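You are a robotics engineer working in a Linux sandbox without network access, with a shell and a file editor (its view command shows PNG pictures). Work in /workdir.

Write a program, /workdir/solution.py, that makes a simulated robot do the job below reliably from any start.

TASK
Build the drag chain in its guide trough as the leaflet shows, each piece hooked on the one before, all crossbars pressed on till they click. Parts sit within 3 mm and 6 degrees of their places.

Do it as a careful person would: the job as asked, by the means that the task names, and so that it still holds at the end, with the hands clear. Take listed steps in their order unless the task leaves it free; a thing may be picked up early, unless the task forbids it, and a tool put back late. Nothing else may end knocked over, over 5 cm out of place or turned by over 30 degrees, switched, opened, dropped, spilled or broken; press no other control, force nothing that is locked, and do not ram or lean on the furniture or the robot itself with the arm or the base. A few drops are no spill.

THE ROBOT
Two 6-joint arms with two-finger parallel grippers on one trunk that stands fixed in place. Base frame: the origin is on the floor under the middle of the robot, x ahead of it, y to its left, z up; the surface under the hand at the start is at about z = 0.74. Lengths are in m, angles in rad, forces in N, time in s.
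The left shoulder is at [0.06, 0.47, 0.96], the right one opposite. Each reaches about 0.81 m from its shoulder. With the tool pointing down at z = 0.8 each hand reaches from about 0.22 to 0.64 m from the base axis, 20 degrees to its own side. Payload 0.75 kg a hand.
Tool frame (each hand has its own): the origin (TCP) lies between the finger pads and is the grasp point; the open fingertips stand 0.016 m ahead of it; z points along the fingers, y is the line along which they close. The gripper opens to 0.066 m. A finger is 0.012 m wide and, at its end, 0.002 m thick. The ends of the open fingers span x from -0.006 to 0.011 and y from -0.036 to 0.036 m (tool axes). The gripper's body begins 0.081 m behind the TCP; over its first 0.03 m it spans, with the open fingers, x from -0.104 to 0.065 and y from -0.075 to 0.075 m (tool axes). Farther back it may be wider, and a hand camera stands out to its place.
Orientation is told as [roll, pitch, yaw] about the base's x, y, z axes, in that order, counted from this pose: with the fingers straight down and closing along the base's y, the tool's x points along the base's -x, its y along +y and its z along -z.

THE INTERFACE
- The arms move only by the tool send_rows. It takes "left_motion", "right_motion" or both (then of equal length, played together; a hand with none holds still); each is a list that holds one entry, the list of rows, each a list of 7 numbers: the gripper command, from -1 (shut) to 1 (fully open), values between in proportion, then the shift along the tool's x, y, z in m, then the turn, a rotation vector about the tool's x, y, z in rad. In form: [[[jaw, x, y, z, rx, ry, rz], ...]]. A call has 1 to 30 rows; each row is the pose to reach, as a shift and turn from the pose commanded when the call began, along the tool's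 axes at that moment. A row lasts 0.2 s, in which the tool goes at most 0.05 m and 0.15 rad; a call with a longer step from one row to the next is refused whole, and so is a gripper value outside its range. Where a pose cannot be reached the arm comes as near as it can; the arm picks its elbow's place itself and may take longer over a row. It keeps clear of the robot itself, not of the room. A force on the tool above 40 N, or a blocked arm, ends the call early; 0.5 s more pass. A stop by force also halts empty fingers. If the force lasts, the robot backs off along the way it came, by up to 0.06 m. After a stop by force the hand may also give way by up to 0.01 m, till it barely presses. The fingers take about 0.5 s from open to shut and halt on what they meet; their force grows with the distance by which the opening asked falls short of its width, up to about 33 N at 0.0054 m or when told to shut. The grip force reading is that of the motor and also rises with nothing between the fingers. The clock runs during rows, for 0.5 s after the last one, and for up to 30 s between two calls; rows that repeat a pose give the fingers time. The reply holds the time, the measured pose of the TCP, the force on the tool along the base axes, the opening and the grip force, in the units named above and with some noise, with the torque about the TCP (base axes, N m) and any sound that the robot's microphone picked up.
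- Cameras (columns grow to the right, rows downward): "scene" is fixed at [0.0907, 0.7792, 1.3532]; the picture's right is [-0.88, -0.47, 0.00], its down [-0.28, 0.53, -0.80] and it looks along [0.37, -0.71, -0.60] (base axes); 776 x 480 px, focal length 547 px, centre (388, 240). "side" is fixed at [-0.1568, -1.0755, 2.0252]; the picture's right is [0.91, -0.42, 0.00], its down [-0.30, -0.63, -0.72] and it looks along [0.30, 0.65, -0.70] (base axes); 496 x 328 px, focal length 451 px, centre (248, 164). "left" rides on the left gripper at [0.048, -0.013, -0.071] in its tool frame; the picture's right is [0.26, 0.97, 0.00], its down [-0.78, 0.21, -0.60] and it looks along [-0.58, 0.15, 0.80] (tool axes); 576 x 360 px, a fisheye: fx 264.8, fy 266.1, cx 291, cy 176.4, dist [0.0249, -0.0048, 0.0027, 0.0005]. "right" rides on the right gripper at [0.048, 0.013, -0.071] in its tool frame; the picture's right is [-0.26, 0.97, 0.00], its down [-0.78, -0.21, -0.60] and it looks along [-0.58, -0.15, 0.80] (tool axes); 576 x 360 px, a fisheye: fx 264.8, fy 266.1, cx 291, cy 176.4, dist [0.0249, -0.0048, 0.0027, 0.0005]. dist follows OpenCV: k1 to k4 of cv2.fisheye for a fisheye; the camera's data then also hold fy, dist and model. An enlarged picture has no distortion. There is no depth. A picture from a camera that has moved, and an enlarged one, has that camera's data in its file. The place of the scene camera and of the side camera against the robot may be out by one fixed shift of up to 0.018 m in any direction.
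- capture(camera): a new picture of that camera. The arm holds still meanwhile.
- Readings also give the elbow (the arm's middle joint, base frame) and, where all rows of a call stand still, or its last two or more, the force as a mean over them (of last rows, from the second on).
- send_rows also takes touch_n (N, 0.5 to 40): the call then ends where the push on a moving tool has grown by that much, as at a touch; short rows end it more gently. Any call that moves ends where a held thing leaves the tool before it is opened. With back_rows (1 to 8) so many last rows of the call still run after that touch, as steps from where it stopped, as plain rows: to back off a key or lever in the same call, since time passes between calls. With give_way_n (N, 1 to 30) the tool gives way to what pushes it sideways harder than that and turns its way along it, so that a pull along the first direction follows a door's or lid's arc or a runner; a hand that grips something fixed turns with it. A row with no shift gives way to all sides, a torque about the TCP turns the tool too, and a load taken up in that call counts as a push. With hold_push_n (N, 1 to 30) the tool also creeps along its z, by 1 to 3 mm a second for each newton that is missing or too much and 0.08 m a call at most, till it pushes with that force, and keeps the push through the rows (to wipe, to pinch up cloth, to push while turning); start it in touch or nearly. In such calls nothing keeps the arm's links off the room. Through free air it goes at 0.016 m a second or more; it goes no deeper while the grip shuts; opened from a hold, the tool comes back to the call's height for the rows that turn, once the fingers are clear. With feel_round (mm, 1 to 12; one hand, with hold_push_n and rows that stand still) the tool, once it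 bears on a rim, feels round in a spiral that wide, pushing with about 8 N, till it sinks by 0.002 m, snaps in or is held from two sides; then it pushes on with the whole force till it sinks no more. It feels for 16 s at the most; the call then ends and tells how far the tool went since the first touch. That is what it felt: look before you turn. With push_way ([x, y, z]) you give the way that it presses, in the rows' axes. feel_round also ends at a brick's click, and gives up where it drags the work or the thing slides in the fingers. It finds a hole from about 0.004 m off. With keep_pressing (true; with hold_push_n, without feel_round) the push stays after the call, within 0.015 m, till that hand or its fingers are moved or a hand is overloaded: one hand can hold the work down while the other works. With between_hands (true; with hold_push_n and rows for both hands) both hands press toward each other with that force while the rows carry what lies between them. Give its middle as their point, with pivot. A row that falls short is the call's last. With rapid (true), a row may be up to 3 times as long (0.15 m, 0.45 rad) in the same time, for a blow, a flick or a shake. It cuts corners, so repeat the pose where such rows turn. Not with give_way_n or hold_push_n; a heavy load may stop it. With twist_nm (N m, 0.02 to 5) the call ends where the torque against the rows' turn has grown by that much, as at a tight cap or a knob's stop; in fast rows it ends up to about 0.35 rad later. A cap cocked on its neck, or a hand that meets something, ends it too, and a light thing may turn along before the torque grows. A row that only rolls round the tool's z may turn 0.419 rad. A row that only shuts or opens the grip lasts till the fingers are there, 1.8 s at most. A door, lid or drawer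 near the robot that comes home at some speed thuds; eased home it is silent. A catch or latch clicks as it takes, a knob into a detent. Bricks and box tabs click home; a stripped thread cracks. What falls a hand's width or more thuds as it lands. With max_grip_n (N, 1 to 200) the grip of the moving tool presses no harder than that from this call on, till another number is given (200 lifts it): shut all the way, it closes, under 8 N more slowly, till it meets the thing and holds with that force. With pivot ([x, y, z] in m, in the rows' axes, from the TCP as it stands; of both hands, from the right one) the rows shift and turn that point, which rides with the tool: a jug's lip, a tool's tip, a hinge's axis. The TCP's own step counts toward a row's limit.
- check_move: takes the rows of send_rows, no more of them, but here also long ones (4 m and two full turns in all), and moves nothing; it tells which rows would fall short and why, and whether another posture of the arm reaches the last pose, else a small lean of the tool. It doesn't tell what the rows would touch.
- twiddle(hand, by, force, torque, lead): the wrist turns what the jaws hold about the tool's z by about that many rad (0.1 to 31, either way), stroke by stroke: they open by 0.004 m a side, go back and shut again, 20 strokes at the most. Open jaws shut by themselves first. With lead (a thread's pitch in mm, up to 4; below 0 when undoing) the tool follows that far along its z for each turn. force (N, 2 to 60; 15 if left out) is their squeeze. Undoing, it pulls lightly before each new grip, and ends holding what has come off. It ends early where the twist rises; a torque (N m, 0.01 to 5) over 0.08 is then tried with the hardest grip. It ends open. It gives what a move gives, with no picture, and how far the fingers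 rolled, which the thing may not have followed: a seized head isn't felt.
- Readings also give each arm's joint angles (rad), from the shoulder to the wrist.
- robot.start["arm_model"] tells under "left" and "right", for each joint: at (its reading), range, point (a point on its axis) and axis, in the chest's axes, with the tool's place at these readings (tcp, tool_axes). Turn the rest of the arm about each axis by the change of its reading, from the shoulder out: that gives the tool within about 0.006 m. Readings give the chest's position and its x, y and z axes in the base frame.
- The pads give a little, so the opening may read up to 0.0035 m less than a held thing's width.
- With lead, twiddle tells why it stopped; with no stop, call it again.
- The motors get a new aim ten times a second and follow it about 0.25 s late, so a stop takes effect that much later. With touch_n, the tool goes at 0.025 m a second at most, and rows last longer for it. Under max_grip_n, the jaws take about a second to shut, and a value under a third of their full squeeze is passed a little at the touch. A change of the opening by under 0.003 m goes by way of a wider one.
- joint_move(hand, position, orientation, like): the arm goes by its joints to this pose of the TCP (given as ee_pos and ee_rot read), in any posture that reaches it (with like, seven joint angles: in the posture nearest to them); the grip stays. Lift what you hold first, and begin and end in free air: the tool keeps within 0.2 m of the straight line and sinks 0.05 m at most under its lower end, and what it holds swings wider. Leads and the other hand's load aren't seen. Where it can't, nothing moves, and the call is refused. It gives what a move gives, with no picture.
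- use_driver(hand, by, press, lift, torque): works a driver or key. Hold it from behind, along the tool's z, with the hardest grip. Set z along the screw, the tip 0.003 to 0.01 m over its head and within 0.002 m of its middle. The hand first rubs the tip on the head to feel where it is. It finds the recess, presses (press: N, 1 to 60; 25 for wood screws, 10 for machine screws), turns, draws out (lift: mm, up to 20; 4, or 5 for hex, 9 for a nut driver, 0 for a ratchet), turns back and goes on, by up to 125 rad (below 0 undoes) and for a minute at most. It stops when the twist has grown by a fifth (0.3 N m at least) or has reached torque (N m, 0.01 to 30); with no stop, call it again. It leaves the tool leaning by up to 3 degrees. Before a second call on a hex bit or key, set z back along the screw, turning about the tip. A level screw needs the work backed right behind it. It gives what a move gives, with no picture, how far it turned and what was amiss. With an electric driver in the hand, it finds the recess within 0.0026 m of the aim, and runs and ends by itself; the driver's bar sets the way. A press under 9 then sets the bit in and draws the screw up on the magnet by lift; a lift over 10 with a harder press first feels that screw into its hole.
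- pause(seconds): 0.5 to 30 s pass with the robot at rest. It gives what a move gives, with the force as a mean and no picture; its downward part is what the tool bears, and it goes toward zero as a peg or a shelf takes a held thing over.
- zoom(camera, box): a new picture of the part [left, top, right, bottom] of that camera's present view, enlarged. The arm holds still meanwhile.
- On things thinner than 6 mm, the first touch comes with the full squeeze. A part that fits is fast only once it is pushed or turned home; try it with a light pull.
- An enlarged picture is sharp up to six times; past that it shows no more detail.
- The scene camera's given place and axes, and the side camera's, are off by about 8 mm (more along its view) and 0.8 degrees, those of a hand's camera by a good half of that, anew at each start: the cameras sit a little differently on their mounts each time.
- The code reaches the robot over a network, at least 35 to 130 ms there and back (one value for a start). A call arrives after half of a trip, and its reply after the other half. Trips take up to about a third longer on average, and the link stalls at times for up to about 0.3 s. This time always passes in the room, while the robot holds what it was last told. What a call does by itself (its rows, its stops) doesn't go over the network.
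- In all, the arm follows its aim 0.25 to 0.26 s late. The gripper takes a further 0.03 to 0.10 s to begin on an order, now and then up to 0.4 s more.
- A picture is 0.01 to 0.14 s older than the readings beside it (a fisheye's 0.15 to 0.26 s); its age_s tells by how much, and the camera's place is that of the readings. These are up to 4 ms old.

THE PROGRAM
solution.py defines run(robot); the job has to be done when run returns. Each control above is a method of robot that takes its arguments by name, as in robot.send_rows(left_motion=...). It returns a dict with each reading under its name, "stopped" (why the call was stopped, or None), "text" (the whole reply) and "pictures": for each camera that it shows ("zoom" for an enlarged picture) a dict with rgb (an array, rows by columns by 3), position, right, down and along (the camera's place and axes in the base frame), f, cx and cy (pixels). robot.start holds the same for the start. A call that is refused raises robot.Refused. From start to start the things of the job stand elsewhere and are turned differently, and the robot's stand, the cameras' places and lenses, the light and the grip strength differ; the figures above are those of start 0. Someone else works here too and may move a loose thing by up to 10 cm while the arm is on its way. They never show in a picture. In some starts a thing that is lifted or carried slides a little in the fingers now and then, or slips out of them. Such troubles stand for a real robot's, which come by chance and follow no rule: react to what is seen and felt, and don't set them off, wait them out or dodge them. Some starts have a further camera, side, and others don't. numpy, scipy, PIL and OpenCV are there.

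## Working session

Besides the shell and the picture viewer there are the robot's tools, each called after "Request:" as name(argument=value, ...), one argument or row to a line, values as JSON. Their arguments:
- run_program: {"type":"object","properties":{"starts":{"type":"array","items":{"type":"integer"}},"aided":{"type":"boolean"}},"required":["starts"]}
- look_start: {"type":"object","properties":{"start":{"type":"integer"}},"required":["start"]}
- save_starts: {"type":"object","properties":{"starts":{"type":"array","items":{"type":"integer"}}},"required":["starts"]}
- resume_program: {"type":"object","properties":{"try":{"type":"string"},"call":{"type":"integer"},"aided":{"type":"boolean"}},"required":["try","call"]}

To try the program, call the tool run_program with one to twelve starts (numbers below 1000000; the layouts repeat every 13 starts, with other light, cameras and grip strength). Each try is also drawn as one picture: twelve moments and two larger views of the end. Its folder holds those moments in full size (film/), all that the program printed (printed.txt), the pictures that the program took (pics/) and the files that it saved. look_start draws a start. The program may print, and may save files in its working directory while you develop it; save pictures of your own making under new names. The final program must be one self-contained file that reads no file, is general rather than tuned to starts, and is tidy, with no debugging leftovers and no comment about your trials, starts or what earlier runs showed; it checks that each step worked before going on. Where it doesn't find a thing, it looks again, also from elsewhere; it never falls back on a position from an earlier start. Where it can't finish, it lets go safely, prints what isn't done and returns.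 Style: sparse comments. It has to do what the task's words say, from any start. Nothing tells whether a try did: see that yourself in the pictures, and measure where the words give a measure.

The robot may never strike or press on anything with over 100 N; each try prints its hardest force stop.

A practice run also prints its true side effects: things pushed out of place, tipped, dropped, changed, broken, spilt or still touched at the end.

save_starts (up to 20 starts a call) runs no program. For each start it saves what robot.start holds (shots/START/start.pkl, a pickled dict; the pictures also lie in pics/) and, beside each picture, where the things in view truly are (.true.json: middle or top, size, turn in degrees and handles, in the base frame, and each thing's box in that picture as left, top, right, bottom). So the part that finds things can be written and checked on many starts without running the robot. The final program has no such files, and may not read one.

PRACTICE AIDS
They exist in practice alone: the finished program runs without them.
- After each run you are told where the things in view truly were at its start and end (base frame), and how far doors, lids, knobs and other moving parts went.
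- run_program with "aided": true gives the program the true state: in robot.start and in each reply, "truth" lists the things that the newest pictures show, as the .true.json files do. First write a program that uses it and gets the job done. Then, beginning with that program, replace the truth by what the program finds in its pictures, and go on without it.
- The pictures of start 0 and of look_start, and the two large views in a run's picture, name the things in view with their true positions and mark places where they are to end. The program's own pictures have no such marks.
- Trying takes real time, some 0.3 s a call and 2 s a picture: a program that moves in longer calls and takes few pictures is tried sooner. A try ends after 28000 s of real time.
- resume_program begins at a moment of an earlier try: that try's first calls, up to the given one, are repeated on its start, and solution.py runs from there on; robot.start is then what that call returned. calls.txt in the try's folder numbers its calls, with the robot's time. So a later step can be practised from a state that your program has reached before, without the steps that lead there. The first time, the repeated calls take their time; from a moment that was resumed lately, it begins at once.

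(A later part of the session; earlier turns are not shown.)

```bash
cd /workdir && cat src/a_geom.py src/e_kin.py src/f_estimate.py src/g_arm.py src/h_calibrate.py
```

```text
"""Builds the drag chain: anchor, links, end bracket, then the crossbars.

Poses are 4x4 matrices. Things are located by fitting edge models to pictures.
"""
from contextlib import suppress
from copy import copy
from functools import cache, cached_property
from itertools import product

import cv2
import numpy as np
from scipy.spatial.transform import Rotation

MM = 0.001
DEG = np.pi / 180
UP = np.array([0.0, 0.0, 1.0])
HANDS = ("left", "right")


# ---------------------------------------------------------------- poses

def pose(position=(0, 0, 0), rotation=None):
    T = np.eye(4)
    T[:3, 3] = position
    if rotation is not None:
        T[:3, :3] = rotation
    return T


def rot(vector):
    return cv2.Rodrigues(np.array(vector, float))[0]


def rotvec(R):
    return Rotation.from_matrix(R[:3, :3]).as_rotvec()


def shift(x=0.0, y=0.0, z=0.0):
    return pose((x, y, z))


def turn(x=0.0, y=0.0, z=0.0):
    return pose(rotation=rot((x, y, z)))


def inv(T):
    return pose(-T[:3, :3].T @ T[:3, 3], T[:3, :3].T)


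def apply(T, points):
    return np.asarray(points) @ T[:3, :3].T + T[:3, 3]


def carry(poses, points):
    return points @ np.swapaxes(poses[..., :3, :3], -1, -2) + poses[..., None, :3, 3]


def nudged(T, step):
    """T shifted by step[:3] and turned about its own origin by step[3:], in outer axes."""
    return pose(T[:3, 3] + step[:3], rot(step[3:]) @ T[:3, :3])


def offset(goal, T):
    """The step that nudges T to goal."""
    return np.r_[goal[:3, 3] - T[:3, 3], rotvec(goal[:3, :3] @ T[:3, :3].T)]


def norm(v):
    return np.linalg.norm(v, axis=-1)


def unit(v):
    v = np.asarray(v, float)
    return v / np.maximum(norm(v), 1e-12)[..., None]


def dot(a, b):
    return np.einsum("...i,...i->...", a, b)


def first(entry):
    return entry[0]


def heading(T):
    return np.arctan2(T[1, 0], T[0, 0])


# ---------------------------------------------------------------- kinematics

JOINTS = [0, 1, 3, 4, 5, 6]
JOINT_AXES = np.eye(3)[[2, 1, 1, 0, 1, 0]]
TOOL_DOWN = np.diag([-1.0, 1.0, -1.0])


class Linkage:
    """Waist, shoulder, elbow and a spherical wrist; all angles are zero when stretched along x."""

    def __init__(self, model, chest):
        points = np.array(model["point"])[JOINTS] + chest
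        tool = pose(model["tcp"] + chest, np.array(model["tool_axes"]).T)
        self.shoulder = points[1]
        self.upper, self.fore = norm(points[2] - points[1]), norm(points[4] - points[2])
        self.hand = norm(tool[:3, 3] - points[4])
        q = self.solve(tool)
        signs = np.sign(dot(self.forward(q)[1][3:].T, np.array(model["axis"])[JOINTS]))
        ends = q + signs * (np.array(model["range"])[JOINTS].T - np.array(model["at"])[JOINTS])
        self.low, self.high = ends.min(0), ends.max(0)

    def forward(self, q):
        """The tool's pose and its Jacobian."""
        R, points, axes = np.eye(3), [self.shoulder], []
        for axis, angle, length in zip(JOINT_AXES, q, (0, self.upper, self.fore, 0, 0, self.hand)):
            R = R @ rot(axis * angle)
            axes.append(R @ axis)
            points.append(points[-1] + length * R[:, 0])
        tip = points.pop()
        return pose(tip, R) @ turn(y=np.pi / 2), np.c_[np.cross(axes, tip - points), axes].T

    def solve(self, T):
        """Joint angles for one pose or many. The elbow comes out straight where a pose is too far."""
        pointing = T[..., :3, 2]
        reach = T[..., :3, 3] - self.hand * pointing - self.shoulder
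        a, b = self.upper, self.fore
        bend = np.arccos(np.clip((dot(reach, reach) - a * a - b * b) / (2 * a * b), -1, 1))
        rise = np.arcsin(unit(reach)[..., 2]) + np.arctan2(b * np.sin(bend), a + b * np.cos(bend))
        ahead = unit(reach * (1, 1, 0))
        fore = np.cos(rise - bend)[..., None] * ahead + np.sin(rise - bend)[..., None] * UP
        elbow_axis, wrist_axis = np.cross(UP, ahead), np.cross(fore, pointing)
        return np.stack([np.arctan2(reach[..., 1], reach[..., 0]), -rise, bend,
                         np.arctan2(dot(np.cross(elbow_axis, wrist_axis), fore), dot(elbow_axis, wrist_axis)),
                         np.arctan2(norm(wrist_axis), dot(fore, pointing)),
                         np.arctan2(dot(wrist_axis, T[..., :3, 0]), dot(wrist_axis, T[..., :3, 1]))], -1)

    def freedom(self, q):
        """A measure (rad) of the room left to the joint limits, a straight elbow and a straight wrist."""
        limits = np.minimum(q - self.low, self.high - q).min(-1)
        return np.minimum.reduce([2 * limits, q[..., 2], q[..., 4]])


# ---------------------------------------------------------------- estimation

class Estimate:
    """A Kalman filter over the errors of both arms and the poses of all things."""

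    def __init__(self):
        self.cov = np.zeros((0, 0))
        self.members = []

    def enrol(self, member, deviations):
        slot = slice(len(self.cov), len(self.cov) + len(deviations))
        self.cov = np.pad(self.cov, (0, len(deviations)))
        self.members.append((member, slot))
        self.loosen(slot, deviations)
        return slot

    def loosen(self, slot, deviations, keep=1.0):
        self.cov[slot] *= keep
        self.cov[:, slot] *= keep
        self.cov[slot, slot] += np.diag(np.square(deviations))

    def rows(self, *blocks):
        H = np.zeros((len(blocks[0][1]), len(self.cov)))
        for slot, block in blocks:
            H[:, slot] += block
        return H

    def spread(self, H):
        return H @ self.cov @ H.T

    def update(self, H, information, pull):
        link = self.cov @ H.T
        gain = link @ np.linalg.inv(np.eye(len(H)) + information @ H @ link)
        self.cov -= gain @ information @ link.T
        self.cov = (self.cov + self.cov.T) / 2
        step = gain @ pull
        for member, slot in self.members:
            member.absorb(step[slot])


def deviations(place, angle):
    return np.r_[np.ones(3) * place, np.ones(3) * angle]


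def lever(arm):
    """Carries a small motion over to a point that rides along at this offset."""
    M = np.eye(6)
    M[:3, 3:] = np.cross(np.eye(3), arm).T
    return M


def both(R):
    return np.kron(np.eye(2), R[:3, :3])


# ---------------------------------------------------------------- arms

TABLE_Z = 0.74
BOARD_Z = TABLE_Z + BOARD_THICKNESS
TRAVEL_Z = BOARD_Z + 68 * MM
SLIP_ROOM = 22 * MM
OPEN_GAP = 66 * MM
ZOOM_BOX = [141, 0, 441, 250]
ROW_SHIFT, ROW_TURN, ROWS_PER_CALL = 0.04, 0.13, 22
JOINT_PLAY = np.array([0.002, 0.0145, 0.0045, 0.0035, 0.003, 0.0015])
WANDER = deviations(0.8 * MM, 0.2 * DEG)


class Mishap(Exception):
    """A part was dropped, or the arm met something."""


class Arm:
    """Moves one arm in true coordinates. A joint trails its aim by its play, which is made up for."""

    def __init__(self, robot, name, estimate):
        self.robot, self.name, self.estimate = robot, name, estimate
        self.linkage = Linkage(robot.start["arm_model"][name], np.array(robot.start["chest position"]))
        self.side = np.sign(self.linkage.shoulder[1])
        self.errors = np.zeros(24)
        self.slot = estimate.enrol(self, np.r_[np.full(6, 0.04), deviations(0.01, 0.01),
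                                               deviations(2 * MM, 0.006), WANDER])
        self.lag = np.zeros(6)
        self.clicks = 0
        self.jaw = 1.0
        self.held = self.grip = self.grasp = None
        self.room_ahead = np.ones_like
        self.camera = self.told_camera = None
        self.note(robot.start)
        self.last_seen_from = self.q

    def note(self, reply):
        rotation = Rotation.from_euler("xyz", reply[self.name + "_ee_rot"]).as_matrix() @ TOOL_DOWN
        self.read = pose(reply[self.name + "_ee_pos"], rotation)
        self.gap = reply[self.name + "_finger_gap"]
        self.force = np.array(reply.get(self.name + "_mean force", reply[self.name + "_wrist_force"]))
        self.q = self.linkage.solve(self.read)

    def picture(self):
        view = View(self.robot.zoom(camera=self.name, box=ZOOM_BOX)["pictures"]["zoom"])
        if self.camera is None:
            self.camera = self.told_camera = inv(self.read) @ view.told
        view.arm, view.gap = self, self.gap
        view.q = self.linkage.solve(view.told @ inv(self.told_camera))
        view.block([(make_fingers(self.gap), inv(self.camera), 0.7 * MM)])
        return view

    def wander(self, q):
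        """What the error model misses changes from one posture to the next."""
        keep = np.exp(-norm(q - self.last_seen_from) - 0.02)
        self.last_seen_from = q
        self.errors[18:] *= keep
        self.estimate.loosen(slice(self.slot.stop - 6, self.slot.stop), WANDER * np.sqrt(1 - keep ** 2), keep)

    def absorb(self, step):
        self.errors += step

    def mounts(self):
        """The true arm is the ideal one with shifted joint zeros, between these two small offsets."""
        shoulder = pose(self.linkage.shoulder)
        return (nudged(shoulder, self.errors[6:12]) @ inv(shoulder),
                nudged(np.eye(4), self.errors[12:18] + self.errors[18:]))

    def place(self, q):
        stand, flange = self.mounts()
        return stand @ self.linkage.forward(q + self.errors[:6])[0] @ flange

    def joints(self, T):
        stand, flange = self.mounts()
        return self.linkage.solve(inv(stand) @ T @ inv(flange)) - self.errors[:6]

    def freedom(self, T):
        q = self.joints(T)
        x, _, z = np.moveaxis(carry(T, PALM_WAKE), -1, 0)
        clear = ((x > STAND_FRONT) | (z > STAND_TOP)).all(-1)
        return np.minimum(self.linkage.freedom(q), self.linkage.freedom(q + self.errors[:6])) * clear

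    @property
    def tool(self):
        return self.place(self.q)

    def sensitivity(self, q):
        T, J = self.linkage.forward(q + self.errors[:6])
        return np.c_[J, lever(T[:3, 3] - self.linkage.shoulder), both(T), both(T)]

    def send(self, aims):
        """Plays joint aims as rows."""
        back = inv(self.linkage.forward(self.q + self.lag)[0])
        steps = [back @ self.linkage.forward(aim)[0] for aim in aims]
        rows = [[float(v) for v in (self.jaw, *step[:3, 3], *rotvec(step))] for step in steps]
        self.play_rows(rows, aims[-1])

    def play_rows(self, rows, aim):
        reply = self.robot.send_rows(**{self.name + "_motion": [rows]})
        self.note(reply)
        self.lag = np.clip(aim - self.q, -JOINT_PLAY, JOINT_PLAY) * (not reply["stopped"])
        heard = str(reply.get("heard"))
        self.clicks += heard.count("snap") + heard.count("click") - heard.count("pop")
        if self.held is not None and self.gap < MM:
            self.held.put(self.tool @ self.grip, ASKEW, "lost")
            self.held.tumbled, self.held = True, None
            raise Mishap
        if reply["stopped"]:
            raise Mishap

    def follow(self, path):
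        """Goes through these joint angles, in as many calls as it takes."""
        path = list(path) + [path[-1]] * 2
        while path:
            aims, last, lag = [self.q + self.lag], self.q, self.lag
            while path and len(aims) < ROWS_PER_CALL:
                q = path.pop(0)
                moving = np.abs(q - last) > 2e-4
                lag = np.where(moving, np.sign(q - last) * JOINT_PLAY, lag)
                last = np.where(moving, q, last)
                step = self.linkage.forward(q)[1] @ (q + lag - aims[-1])
                count = int(max(norm(step[:3]) / ROW_SHIFT, norm(step[3:]) / ROW_TURN) / 1.1) + 1
                aims += list(np.linspace(aims[-1], q + lag, count + 1)[1:])
            self.send(aims[1:])

    def line(self, goal):
        """Goes straight to a pose."""
        start = self.tool
        step = offset(goal, start)
        count = int(max(norm(step[:3]) / (15 * MM), norm(step[3:]) / ROW_TURN)) + 1
        self.follow([self.joints(nudged(start, step * (i + 1) / count)) for i in range(count)])

    def outline(self):
        """Points of the hand and of its load, should that slide, in the tool frame."""
        if self.held is None:
            return HAND
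        return np.vstack([HAND, apply(shift(z=SLIP_ROOM) @ self.grip, self.held.shape.corners)])

    def travel(self, goal):
        """Goes to a pose by the joints, over everything on the table and clear of the leaflet."""
        outline = self.outline()

        def raised(T):
            x, _, z = apply(T, outline).T
            floor = np.interp(x, (STAND_FRONT, STAND_FRONT + 0.03), (STAND_TOP + 0.01, TRAVEL_Z))
            T = shift(z=max(0.0, (floor - z).max())) @ T
            return shift(x=np.clip(self.room_ahead(apply(T, outline)).min(), -0.08, 0)) @ T

        start = self.tool
        ends = self.joints(raised(start)), self.joints(raised(goal))
        poses = [start] + [raised(self.place(q)) for q in np.linspace(*ends, 30)] + [goal]
        steps = np.array([offset(b, a) for a, b in zip(poses, poses[1:])])
        rows = np.r_[0, np.cumsum(np.maximum(norm(steps[:, :3]) / ROW_SHIFT, norm(steps[:, 3:]) / ROW_TURN))]
        ramp = np.arange(1, rows[-1] + 4)
        ramp = np.cumsum(np.minimum(np.minimum(ramp, ramp[::-1]), 3))
        joints = self.joints(np.array(poses))
        self.follow(np.array([np.interp(ramp / ramp[-1] * rows[-1], rows, j) for j in joints.T]).T)
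        if self.force[2] > 12:
            raise Mishap

    def push(self, shifts):
        """Shifts the aim by these offsets in turn, without turning it."""
        rows = [[self.jaw, *map(float, step @ self.tool[:3, :3]), 0.0, 0.0, 0.0] for step in np.array(shifts)]
        aim = self.linkage.solve(pose(shifts[-1]) @ self.linkage.forward(self.q + self.lag)[0])
        self.play_rows(rows, aim)

    def draw_back(self):
        self.push(np.outer([4, 10, 20, 35, 50, 55, 55], -self.tool[:3, 2]) * MM)

    def set_jaw(self, gap):
        self.jaw = float(2 * min(gap / OPEN_GAP, 1) - 1)

    def squeeze(self, gap):
        self.set_jaw(gap)
        self.push(np.zeros((3, 3)))

    def miss(self, goal, point):
        return apply(goal, point) - apply(self.tool, point)

    def steer(self, goal, point, tolerance):
        """Trims a point of the tool to its goal; the tolerance is along, across and up. Gives up at a touch."""
        across = unit(goal[:3, 1] * (1, 1, 0))
        axes = np.array([np.cross(across, UP), across, UP])
        free = self.force
        for _ in range(8):
            miss = axes @ self.miss(goal, point)
            off = np.abs(miss) > np.array(tolerance) * MM
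            if not off.any() or self.force[2] - free[2] > 7 or norm(self.force - free) > 18:
                break
            step = (0.7 * miss + 0.3 * MM * np.sign(miss) * off) @ axes
            step *= min(1, 10 * MM / norm(step))
            self.push([step / 2, step, step])
        return norm(self.miss(goal, point))
# ---------------------------------------------------------------- camera mount and board

def calibrate_camera(arm, views):
    """Finds where the camera sits from the fingers, which alone stay sharp in the mean of many views."""
    view = copy(views[0])
    view.block([])
    view.tone = np.mean([v.tone for v in views], 0)
    view.tone += 1.5 * norm(np.std([v.tone for v in views], 0))[..., None]
    fits = [fit_fingers(view, inv(arm.told_camera), reach) for reach in (35, 65, 110)]
    best = max(fits, key=lambda fit: fit.score)
    arm.camera = inv(best.T)
    for view in views:
        view.block([(make_fingers(view.gap), best.T, 0.7 * MM)])
    dbg('fingers', arm.name, round(best.score, 2)) #D
    return best.score > 0.55


def fit_fingers(view, T, first_reach):
    fingers = make_fingers(view.gap)
    for reach in (first_reach, 30, 20):
        points, pixels, normals, rim = view.visible(fingers, T)
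        body = apply(inv(T), points)
        planes, misses = [], []
        for side in SIDES:
            near = rim & (body[:, 2] > 0) & (body[:, 1] * side > 0)
            tip = apply(T, FINGERTIP + (0, side * view.gap / 2, 0))
            ray = view.ray(view.project(tip) + view.slide(pixels[near], normals[near], rim[near], reach)[0])
            planes.append(np.eye(3) - np.outer(ray, ray))
            misses.append(-planes[-1] @ tip)
        T = pose(np.linalg.lstsq(np.vstack(planes), np.hstack(misses), rcond=None)[0]) @ T
    return refine(view, Fingertips(fingers), T, belief(3 * MM, 0.005), (10, 6, 4, 3))


class Fingertips:
    def __init__(self, fingers):
        self.fingers = fingers

    def outline(self, eye, every=1):
        points, out, rim = self.fingers.outline(eye, every)
        keep = rim & (points[:, 2] > -12 * MM)
        return points[keep], out[keep], rim[keep]


class Shoreline:
    """Where the green of the board ends: at its rim and at the trough."""

    def __init__(self):
        rows = []
        for low, high, z, sign in ((BOARD_LOW, BOARD_HIGH, 0, 1), (-TROUGH_HALF, TROUGH_HALF, 13 * MM, -1)):
            corners = np.array([(low[0], low[1], z), (high[0], low[1], z), (high[0], high[1], z), (low[0], high[1], z)])
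            for a, b in zip(corners, np.roll(corners, -1, 0)):
                out = sign * unit(np.cross(b - a, UP))
                rows += [[*p, *out, *unit(b - a)] for p in np.linspace(a, b, int(norm(b - a) / (5 * MM)))[1:-1]]
        self.points, self.out, self.tangents = np.split(np.array(rows), 3, 1)

    def outline(self, eye, every=1):
        out = unit(np.cross(self.tangents, eye - self.points))
        return self.points, out * np.sign(dot(out, self.out))[:, None], np.ones(len(out), bool)


class GreenView(View):
    """A view whose only edges lead from green to something else."""

    def __init__(self, view):
        self.__dict__.update(view.__dict__)

    def edges_near(self, pixels, normals, reach, count=2):
        run = max(4, reach // 2)
        steps = np.arange(-reach - run - 1, reach + run + 2)
        sums = np.cumsum(self.sample(self.green, pixels[:, None] + steps[:, None] * normals[:, None]), 1)
        drop = (2 * sums[:, run:-run] - sums[:, :-2 * run] - sums[:, 2 * run:]) / run
        return crests(20 * drop, steps[run + 1:-run - 1] + 0.5, drop[:, 1:-1] > 0.6, count)


SHORELINE = Shoreline()


def plan_view(views, grid, layer):
    """The sum of a layer of the pictures at these points, and how many pictures show each."""
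    total, count = np.zeros((2, *grid.shape[:2]), np.float32)
    for view in views:
        pixels = view.project(apply(inv(view.pose), grid))
        seen = view.inside(pixels) * view.sample(view.clear, pixels)
        total += seen * view.sample(np.float32(layer(view)), pixels)
        count += seen
    return total, count


def rough_kit_pose(views):
    """Lays the green of all views on a plan of the table and matches the board against it."""
    grid = np.dstack(np.meshgrid(np.arange(-0.2, 1.1, 0.01), np.arange(-0.9, 0.9, 0.01), [BOARD_Z], indexing="ij"))
    total, count = plan_view(views, grid, lambda view: 2 * view.green - 1)
    half = 42
    patch = grid[:2 * half + 1, :2 * half + 1] - grid[half, half]
    matches = []
    for yaw in np.arange(0, 360, 2) * DEG:
        local = apply(turn(z=-yaw), patch)[..., :2]
        beyond = np.maximum(BOARD_LOW - local, local - BOARD_HIGH).max(-1)
        pattern = np.where(beyond < 0, 1 - 3 * (np.abs(local) < TROUGH_HALF).all(-1), -1.0 * (beyond < 0.03))
        match = cv2.matchTemplate(total / (count + 0.5), np.float32(pattern), cv2.TM_CCORR)
        i, j = np.unravel_index(match.argmax(), match.shape)
        matches.append((match[i, j] / np.abs(pattern).sum(), pose(grid[i + half, j + half]) @ turn(z=yaw)))
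    return max(matches, key=first)
```

```bash
cd /workdir && cat src/i_bench.py; cat dev/odd.py dev/hook.py
```

```text
# ---------------------------------------------------------------- what stands where

COUNTS = {"anchor": 1, "link": LINK_COUNT, "end": 1, "bar": LINK_COUNT}
UPRIGHT = np.eye(4)
STANCES = {kind: [UPRIGHT, turn(x=np.pi / 2), turn(x=-np.pi / 2), turn(x=np.pi)] for kind in COUNTS}
STANCES["bar"] = [UPRIGHT, turn(y=np.pi / 2), turn(y=np.pi)]
FLAT = deviations((8 * MM, 8 * MM, 0.3 * MM), (0.3 * DEG, 0.3 * DEG, 10 * DEG))
ASKEW = deviations((8 * MM, 8 * MM, 2 * MM), 10 * DEG)
GOOD_FIT = 0.42
ALONG = np.arange(-0.42, 0.42, 0.005)
LEAFLET_LEAN = 0.4


class Thing:
    def __init__(self, kind, shape, estimate):
        self.kind, self.shape, self.estimate = kind, shape, estimate
        self.T = np.eye(4)
        self.state = "lost"
        self.tumbled, self.unchecked = False, True
        self.doubts = 0
        self.failed_grasps = []
        self.slot = estimate.enrol(self, ASKEW)

    def absorb(self, step):
        self.T = nudged(self.T, step)

    def put(self, T, spread, state="loose"):
        self.T, self.state = T, state
        self.unchecked, self.doubts = True, 0
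        self.estimate.loosen(self.slot, spread, keep=0.0)

    def bad_luck(self, grasp):
        return sum(0.5 + 1.5 * (failed.width == grasp.width) + 3 * (failed is grasp) for failed in self.failed_grasps)

    @property
    def middle(self):
        return apply(self.T, self.shape.middle)


class Bench:
    """Keeps track of the kit and the parts. A part is lost, loose, held or fitted."""

    def __init__(self, estimate, kit_pose):
        self.estimate = estimate
        self.board, self.trough = Thing("board", BOARD, estimate), Thing("trough", TROUGH, estimate)
        self.board.put(kit_pose, deviations((0.02, 0.02, 1e-4), (1e-4, 1e-4, 3 * DEG)))
        self.leaflet = np.ones(len(ALONG))
        self.parts = [Thing(kind, SHAPES[kind], estimate) for kind, count in COUNTS.items() for _ in range(count)]

    def those(self, *states, kind=None):
        return [part for part in self.parts if part.state in states and kind in (None, part.kind)]

    def beyond_board(self, points):
        local = apply(inv(self.board.T), points)[..., :2]
        return np.maximum(BOARD_LOW - local, local - BOARD_HIGH).max(-1)

    def in_lane(self, part):
        points = apply(inv(self.trough.T) @ part.T, part.shape.points)[:, :2]
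        return (np.abs(points) < TROUGH_HALF + 3 * MM).all(1).any()

    def expect(self, view, thing):
        """A thing's pose in the camera frame, how that depends on the estimate, and its covariance."""
        arm, back = view.arm, inv(view.pose)
        carried = lever(thing.T[:3, 3] - arm.place(view.q)[:3, 3]) @ arm.sensitivity(view.q)
        H = both(back) @ self.estimate.rows((thing.slot, np.eye(6)), (arm.slot, -carried))
        return back @ thing.T, H, self.estimate.spread(H)

    def learn(self, H, expected, prior, fit, noise):
        pull = (fit.information + prior) @ offset(fit.T, expected)
        blur = np.linalg.inv(np.eye(6) + fit.information * np.square(noise))
        self.estimate.update(H, blur @ fit.information, blur @ pull)

    def bodies(self, view, but=None):
        back = inv(view.pose)
        return [(thing.shape, back @ thing.T, 0.0) for thing in [self.board, self.trough, *self.those("loose", "fitted")]
                if thing is not but]

    def align(self, view, reaches, noise):
        """Matches the green of the board, which works from far off."""
        expected, H, spread = self.expect(view, self.board)
        prior = np.linalg.inv(spread + np.diag(noise ** 2))
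        fit = refine(GreenView(view), SHORELINE, expected, prior, reaches)
        if fit.count > 30:
            self.learn(H, expected, prior, fit, noise)
        return fit.score

    def track(self, view, thing):
        """Refits a thing near its known pose: True if it is there, False if not, None if out of sight."""
        expected, H, spread = self.expect(view, thing)
        others = self.bodies(view, thing)
        if thing in self.parts and view.share(thing.shape, expected, others) < 0.15:
            return None
        noise = deviations((0.15 * MM, 0.15 * MM, 0.3 * MM), 0.15 * DEG) * max(1, norm(expected[:3, 3]) / 0.15)
        prior = np.linalg.inv(spread + np.diag(noise ** 2))
        doubt = 2.5 * view.f * np.sqrt(np.trace(spread[:2, :2])) / norm(expected[:3, 3])
        fit = refine(view, thing.shape, expected, prior, (int(np.clip(doubt, 4, 25)), 4, 3), others)
        thing.kind == 'trough' and fit.count > 200 and fit.score < .35 and dbg('      trough', fit.count, round(fit.score, 2)) #D
        if fit.count < 30:
            return None
        if view.merit(thing.kind, fit, 0.85) < GOOD_FIT:
            return None if view.share(thing.shape, expected, others) < 0.6 else False
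        self.learn(H, expected, prior, fit, noise)
        return True

    def observe(self, view):
        """Brings everything up to date from one picture and returns the parts it showed."""
        view.arm.wander(view.q)
        self.track(view, self.board)
        self.track(view, self.trough)
        seen = []
        for part in sorted(self.those("loose", "fitted"), key=lambda part: norm(part.middle - view.pose[:3, 3])):
            there = self.track(view, part)
            if there:
                seen.append(part)
                part.doubts = 0
            elif there is not None and part.state == "fitted":
                part.doubts += 1
                dbg('DOUBT', part.kind, part.middle / MM, part.doubts) #D
            elif there is not None:
                part.state, part.unchecked = "lost", True
                dbg('LOST', part.kind, part.middle / MM) #D
        return seen + self.discover(view)

    def jostle(self, by=0.8 * MM):
        """Work on the chain may have shifted the trough and what is in it."""
        self.estimate.loosen(self.trough.slot, deviations((0.5 * MM, 0.5 * MM, 0), (0, 0, 0.15 * DEG)))
        for part in self.those("fitted"):
            self.estimate.loosen(part.slot, deviations((by, by, 0), (0, 0, 0.4 * DEG)))

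    def discover(self, view):
        found = []
        for kind in COUNTS:
            for spot in self.spots(view, kind) if self.those("lost", kind=kind) else ():
                for part in sorted(self.those("lost", kind=kind), key=lambda part: norm(part.middle - spot))[:1]:
                    if self.locate(view, part, spot):
                        found.append(part)
        return found

    def spots(self, view, kind):
        """Places where a patch of this kind's colour and size belongs to no known thing."""
        height = BOARD_Z + SHAPES[kind].middle[2]
        per_mm = MM * view.f / max(view.pose[2, 3] - height, 0.1) / 4
        open_ground = view.clear * ~view.cover([body[:2] for body in self.bodies(view)], 3)

        def small(mask):
            return cv2.resize(mask * open_ground, None, fx=0.25, fy=0.25, interpolation=cv2.INTER_AREA)

        grey = cv2.GaussianBlur(small(view.grey), (0, 0), 4 * per_mm) > 0.5
        core = cv2.distanceTransform(np.uint8(grey), cv2.DIST_L2, 3) > 36 * per_mm
        backdrop = cv2.distanceTransform(np.uint8(~core), cv2.DIST_L2, 3) < 40 * per_mm
        size = (8 if kind == "bar" else 20) * per_mm
        mask = small(view.colours[kind]) * ~backdrop
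        heat = cv2.GaussianBlur(mask, (0, 0), size, borderType=cv2.BORDER_CONSTANT)
        for _ in range(10):
            _, top, _, pixel = cv2.minMaxLoc(heat)
            if top < 0.25:
                return
            cv2.circle(heat, pixel, int(20 * per_mm + size), 0, -1)
            spot = view.ground(4 * np.array(pixel) + 1.5, height)
            if self.on_table(spot):
                yield spot

    def on_table(self, points):
        ahead = apply(inv(self.board.T), points)[..., 1] > TABLE_FRONT - 0.01
        return ahead & (self.beyond_board(points) < 0.16) & (self.before_leaflet(points) > 0.003)

    def map_leaflet(self, views):
        """The leaflet is the large grey patch behind the board."""
        behind = np.arange(BOARD_HIGH[1] + 0.01, 0.45, 0.005)
        grid = apply(self.board.T, np.dstack(np.meshgrid(ALONG, behind, [-BOARD_THICKNESS], indexing="ij")))
        total, count = plan_view(views, grid, lambda view: view.grey)
        paper = np.uint8(cv2.blur(np.float32(total >= 0.7 * count), (3, 3)) > 0.4)
        paper = cv2.morphologyEx(paper, cv2.MORPH_CLOSE, np.ones((3, 3)))
        paper = cv2.morphologyEx(paper, cv2.MORPH_OPEN, np.ones((15, 13))) & (count > 0.5)
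        foot = np.where(paper.sum(1) > 5, behind[paper.argmax(1)], 1.0)
        self.leaflet = cv2.erode(foot, np.ones((7, 1))).ravel()

    def before_leaflet(self, points):
        x, y, z = np.moveaxis(apply(inv(self.board.T), points), -1, 0)
        return np.interp(x, ALONG, self.leaflet, 1, 1) + LEAFLET_LEAN * z - y

    def locate(self, view, part, spot):
        """Searches all headings and stances of a part round a spot."""
        shape, back, others = part.shape, inv(view.pose), self.bodies(view, part)
        reach = 25 * MM * view.f / norm(apply(back, spot))
        best = (GOOD_FIT + 0.05, None, None)
        for stance in STANCES[part.kind] if part.tumbled else STANCES[part.kind][:1 + (part.kind == "bar")]:
            rough = []
            for yaw in np.arange(0, 360, 12) * DEG:
                T = pose(spot) @ turn(z=yaw) @ stance @ pose(-shape.middle)
                _, pixels, normals, rim = view.visible(shape, back @ T, every=3)
                if len(pixels) > 25:
                    slip, score = view.slide(pixels, normals, rim, reach)
                    moved = view.ground(view.project(apply(back, spot)) + slip, spot[2])
                    rough.append((score, pose(moved - spot) @ T))
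            for score, T in sorted(rough, key=first)[-4:]:
                for start, spread in self.restings(view, shape, T) if score > 0.2 else ():
                    prior = belief(spread[:3], spread[3:], back)
                    wide = int(np.clip(reach / 4, 6, 20))
                    fit = refine(view, shape, back @ start, prior, (wide, wide // 2, 3), others, every=2)
                    merit = view.merit(part.kind, fit) - 0.02 * (spread is ASKEW) - 0.02 * (stance is not UPRIGHT)
                    if (merit > best[0] and view.share(shape, fit.T, others) > 0.6
                            and self.vacant(part, view.pose @ fit.T) and view.stands_out(part.kind, fit.T, others)):
                        best = merit, view.pose @ fit.T, score
            if best[0] > 0.6 and part.kind != "bar":
                break
        part.merit = best[0]; part.rough = best[2]; best[1] is None or dbg('found', part.kind, apply(best[1], shape.middle) / MM, round(best[0], 2)) #D
        if best[1] is not None:
            edge = np.abs(self.beyond_board(apply(best[1], shape.middle))) < shape.radius
            part.put(best[1], ASKEW if edge else FLAT)
            self.track(view, part)
        return best[1] is not None

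    def vacant(self, part, T):
        middle = apply(T, part.shape.middle)
        twins = [other for other in self.those("loose", "fitted", kind=part.kind) if other is not part]
        apart = (12 if part.kind == "bar" else 35) * MM
        return self.on_table(middle) and all(norm(middle - twin.middle) > apart for twin in twins)

    def restings(self, view, shape, T):
        """Ways to rest that look like T: on the board, on the table, or tipped over the board's edge."""
        middle, R = apply(T, shape.middle), T[:3, :3]
        pixel = view.project(apply(inv(view.pose), middle))
        beyond = self.beyond_board(middle)

        def on(level, rotation):
            height = level - ((shape.corners - shape.middle) @ rotation.T)[:, 2].min()
            return pose(view.ground(pixel, height), rotation) @ pose(-shape.middle)

        if beyond < 15 * MM:
            yield on(BOARD_Z, R), FLAT
        if beyond > 0:
            yield on(TABLE_Z, R), FLAT
        if -25 * MM < beyond < shape.radius:
            outward = unit([self.beyond_board(middle + MM * axis) - beyond for axis in np.eye(3)])
            sideways = R[:, 1] * np.sign(R[:, 1] @ outward)
            for way, angle in ((outward, 14), (sideways, 18), (outward, 30)):
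                yield on(TABLE_Z, rot(np.cross(UP, way) * angle * DEG) @ R), ASKEW


import sys,glob,re
for d in sorted(glob.glob(f'/workdir/runs/{int(sys.argv[1]):03d}_start*')):
    if len(sys.argv)>2 and d.split('start')[1] not in sys.argv[2:]: continue
    out=[]; mv=None; n=0; stir=0; lines=0
    for l in list(open(d+'/notes.txt'))+['[0] MOVE x x x']:
        l=re.sub(' +',' ',l.strip()); w=l.split()
        if len(w)<2: continue
        c=w[0].strip('[]'); v=[float(x) for x in re.findall(r'-?\d+\.?\d*',l)]
        if w[1]=='MOVE':
            if mv: out.append(f'{mv}:FAILED')
            if stir>2 or lines>1: out.append(f'{c}:stirs{stir}x{lines}')
            mv=c+w[2]; n+=1; stir=lines=0
        elif w[1] in('FITTED','PARKED'): mv=None
        elif w[1]=='sink': stir=max(stir,int(w[2]))
        elif w[1]=='line': lines+=1
        elif w[1]=='fingers' or w[1]=='kit': out.append(w[-1])
        elif w[1] in('LOST','HEARD'): out.append(f'{c}:{w[1]}-{w[2]}')
        elif w[1]=='DOUBT': out.append(f'{c}:doubt-{w[2]}{w[-1]}')
        elif w[1] in('SEARCH','PRESS','trough','Traceback'): out.append(f'{c}:{w[1]}')
        elif w[1]=='STOPPED': out.append(f'{c}:'+('DROP' if 'held' in l else 'STOP'))
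        elif w[1]=='slid?' and v[2]>v[1]+.1 and max(map(abs,v[3:]))>6: out.append(f'{c}:slid({v[3]:.0f},{v[5]:.0f},{v[7]:.0f}°)')
        elif w[1]=='load' and v[1]<.42: out.append(f'{c}:load{v[1]}')
        elif w[1]=='at' and v[1]>3.5: out.append(f'{c}:at{v[1]}')
        elif w[1]=='STRETCH': out.append(f'S{max(v[3:],key=abs)}')
        elif w[1]=='END': out.append('cpu'+w[-1])
    print(d.split('start')[1],f'moves{n-1}',' '.join(out)[:900])
import pickle as _pk, time as _tm
np.set_printoptions(precision=1,suppress=True,linewidth=170,formatter={'float':lambda v:f'{v:.1f}'})
def six(v): return np.r_[v[:3]/MM,v[3:]/DEG]
class Logged:
    job=None
    def __init__(s,robot):
        s.robot=robot; s.start=robot.start; s.Refused=robot.Refused; s.log=[('start',{},s.strip(robot.start))]; s.truth=robot.start.get('truth'); s.t=0; s.snaps={}
        global ROBOT; ROBOT=s; s.f=open('notes.txt','w')
    def strip(s,r):
        r=dict(r); r['pictures']={k:{a:b for a,b in p.items() if a!='rgb'} for k,p in r.get('pictures',{}).items()}; return r
    def snap(s):
        j=s.job; b=j and j.bench
        if not b: return
        s.snaps[len(s.log)]=dict(cov=np.float32(j.estimate.cov),leaflet=b.leaflet,tumbled=[p.tumbled for p in b.parts],chain=[b.parts.index(p) for p in j.fitted],
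            things=[(t.T,t.state) for t in [b.board,b.trough,*b.parts]],
            arms=[dict(errors=a.errors.copy(),camera=a.camera,told_camera=a.told_camera,grip=a.grip,held=None if a.held is None else b.parts.index(a.held),gap=a.gap,q=a.q,last_seen_from=a.last_seen_from) for a in j.arms])
    def __getattr__(s,n):
        def f(**k):
            if n=='zoom': s.snap()
            r=getattr(s.robot,n)(**k); s.log.append((n,k,s.strip(r))); s.t=r.get('time_s',s.t)
            if n in('zoom','capture') and r.get('truth'): s.truth=r['truth']
            if r['stopped']: dbg('STOPPED',r['stopped'][:110])
            if r.get('heard') not in (None,'snap'): dbg('HEARD',r['heard'])
            return r
        return f
    def save(s): _pk.dump(s.log,open('log.pkl','wb')); _pk.dump(s.snaps,open('snaps.pkl','wb')); dbg('END cpu',round(_tm.process_time())); s.f.close()
def dbg(*a): print(f'[{len(ROBOT.log)-1}]',*a,file=ROBOT.f,flush=True)
LIMIT=99; PRESS=14
_run=run
def run(robot):
    r=Logged(robot)
    try: _run(r)
    except BaseException:
        import traceback; dbg(traceback.format_exc()); print('CRASH')
    finally: r.save()
```

```bash
cd /workdir && for s in 110 111 112 114 115 116 117 119; do echo $s; grep -h STRETCH runs/017_start$s/notes.txt; done; cat dev/t_tr.py; ls runs/017_start110; cat dev/ed.py
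```

```text
110
[596] STRETCH [-0.5 -0.5 -0.7 -1.0 -1.3 -1.4 -1.6 -1.3]
[620] STRETCH [-0.8 -1.3 -1.2 -1.5 -1.5 -1.6 -0.9 -1.1]
111
[594] STRETCH [1.4 2.0 2.4 3.0 3.4 2.1 3.4 3.7]
[617] STRETCH [1.0 1.4 1.4 1.6 0.9 0.7 0.7 0.5]
112
[634] STRETCH [0.8 1.1 1.4 2.0 2.0 2.1 2.5 2.8]
[657] STRETCH [0.8 1.2 1.7 1.5 1.2 1.2 1.1 1.1]
[683] STRETCH [0.6 0.8 0.1 0.2 0.2 0.6 0.5 0.5]
114
[632] STRETCH [0.4 0.8 1.3 1.6 2.0 2.5 2.8 3.1]
[657] STRETCH [0.4 0.7 1.4 1.5 2.2 2.1 2.1 2.4]
[678] STRETCH [0.6 1.2 1.4 1.8 2.1 2.1 1.8 2.3]
[700] STRETCH [0.4 0.9 1.4 1.7 2.0 1.7 1.7 2.0]
115
[655] STRETCH [0.3 0.6 1.0 1.6 1.3 1.8 2.3 2.4]
[675] STRETCH [0.7 0.9 1.4 1.5 1.7 1.5 1.2 1.7]
[694] STRETCH [0.6 1.4 1.5 1.7 1.2 1.7 1.4 1.7]
[719] STRETCH [0.6 1.1 1.6 1.9 1.5 1.2 1.3 1.5]
116
[572] STRETCH [0.5 0.6 0.5 0.2 0.1 -0.1 -0.3 -0.0]
117
[555] STRETCH [0.5 0.6 1.3 1.9 2.2 2.6 2.9 3.3]
[575] STRETCH [0.6 0.8 1.7 1.7 1.6 1.3 1.2 1.7]
[598] STRETCH [0.9 1.1 0.9 1.5 1.8 1.6 1.4 1.8]
[619] STRETCH [0.8 0.9 0.8 1.4 1.1 0.8 0.8 1.1]
119
[652] STRETCH [0.5 0.8 1.2 1.5 1.5 2.1 2.2 2.6]
[672] STRETCH [0.4 0.7 1.3 1.1 1.2 0.8 1.1 0.9]
exec(open('/workdir/dev/common.py').read())
ims=[]; k=.75
for a in sys.argv[1:]:
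    if '_' in a: R=RR(a); continue
    if '.' in a: k=float(a); continue
    j,v=R.restore(int(a)); B=j.bench; om=View.merit; out=[]
    def merit(self,kind,fit):
        m=om(self,kind,fit); out.append(f'{kind} {fit.score:.2f}/{m:.2f}'); return m
    View.merit=merit; B.discover=lambda v:[]
    things=B.bodies(v)[2:]
    if v.arm.held is not None: fit_load(v); bl=v.blockers.pop(); img=draw(v,[bl[:2]]); v.blockers.append(bl)
    else: img=None
    P=B.those('loose','fitted'); B.observe(v); View.merit=om
    print(a,out[-14:])
    ims.append(draw(v,[(p.shape,inv(v.pose)@p.T,B.bodies(v,p)) for p in P+[B.trough]],img))
if os.path.exists('/workdir/pics/m0.png'): os.remove('/workdir/pics/m0.png')
mos(ims,'/workdir/pics/m0.png',min(3,len(ims)),k)
calls.txt
film
film.png
log.pkl
notes.txt
pics
printed.txt
snaps.pkl
solution.py
def ed(f,*pairs):
    p='/workdir/src/'+f; s=open(p).read()
    for a,b in zip(pairs[::2],pairs[1::2]):
        if isinstance(a,tuple):
            assert s.count(a[0])==1,(f,a,s.count(a[0])); i=s.index(a[0]); j=s.index(a[1],i+1) if a[1] else len(s); s=s[:i]+b+s[j:]
        else:
            assert s.count(a)==1,(f,a,s.count(a)); s=s.replace(a,b)
    open(p,'w').write(s)
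```

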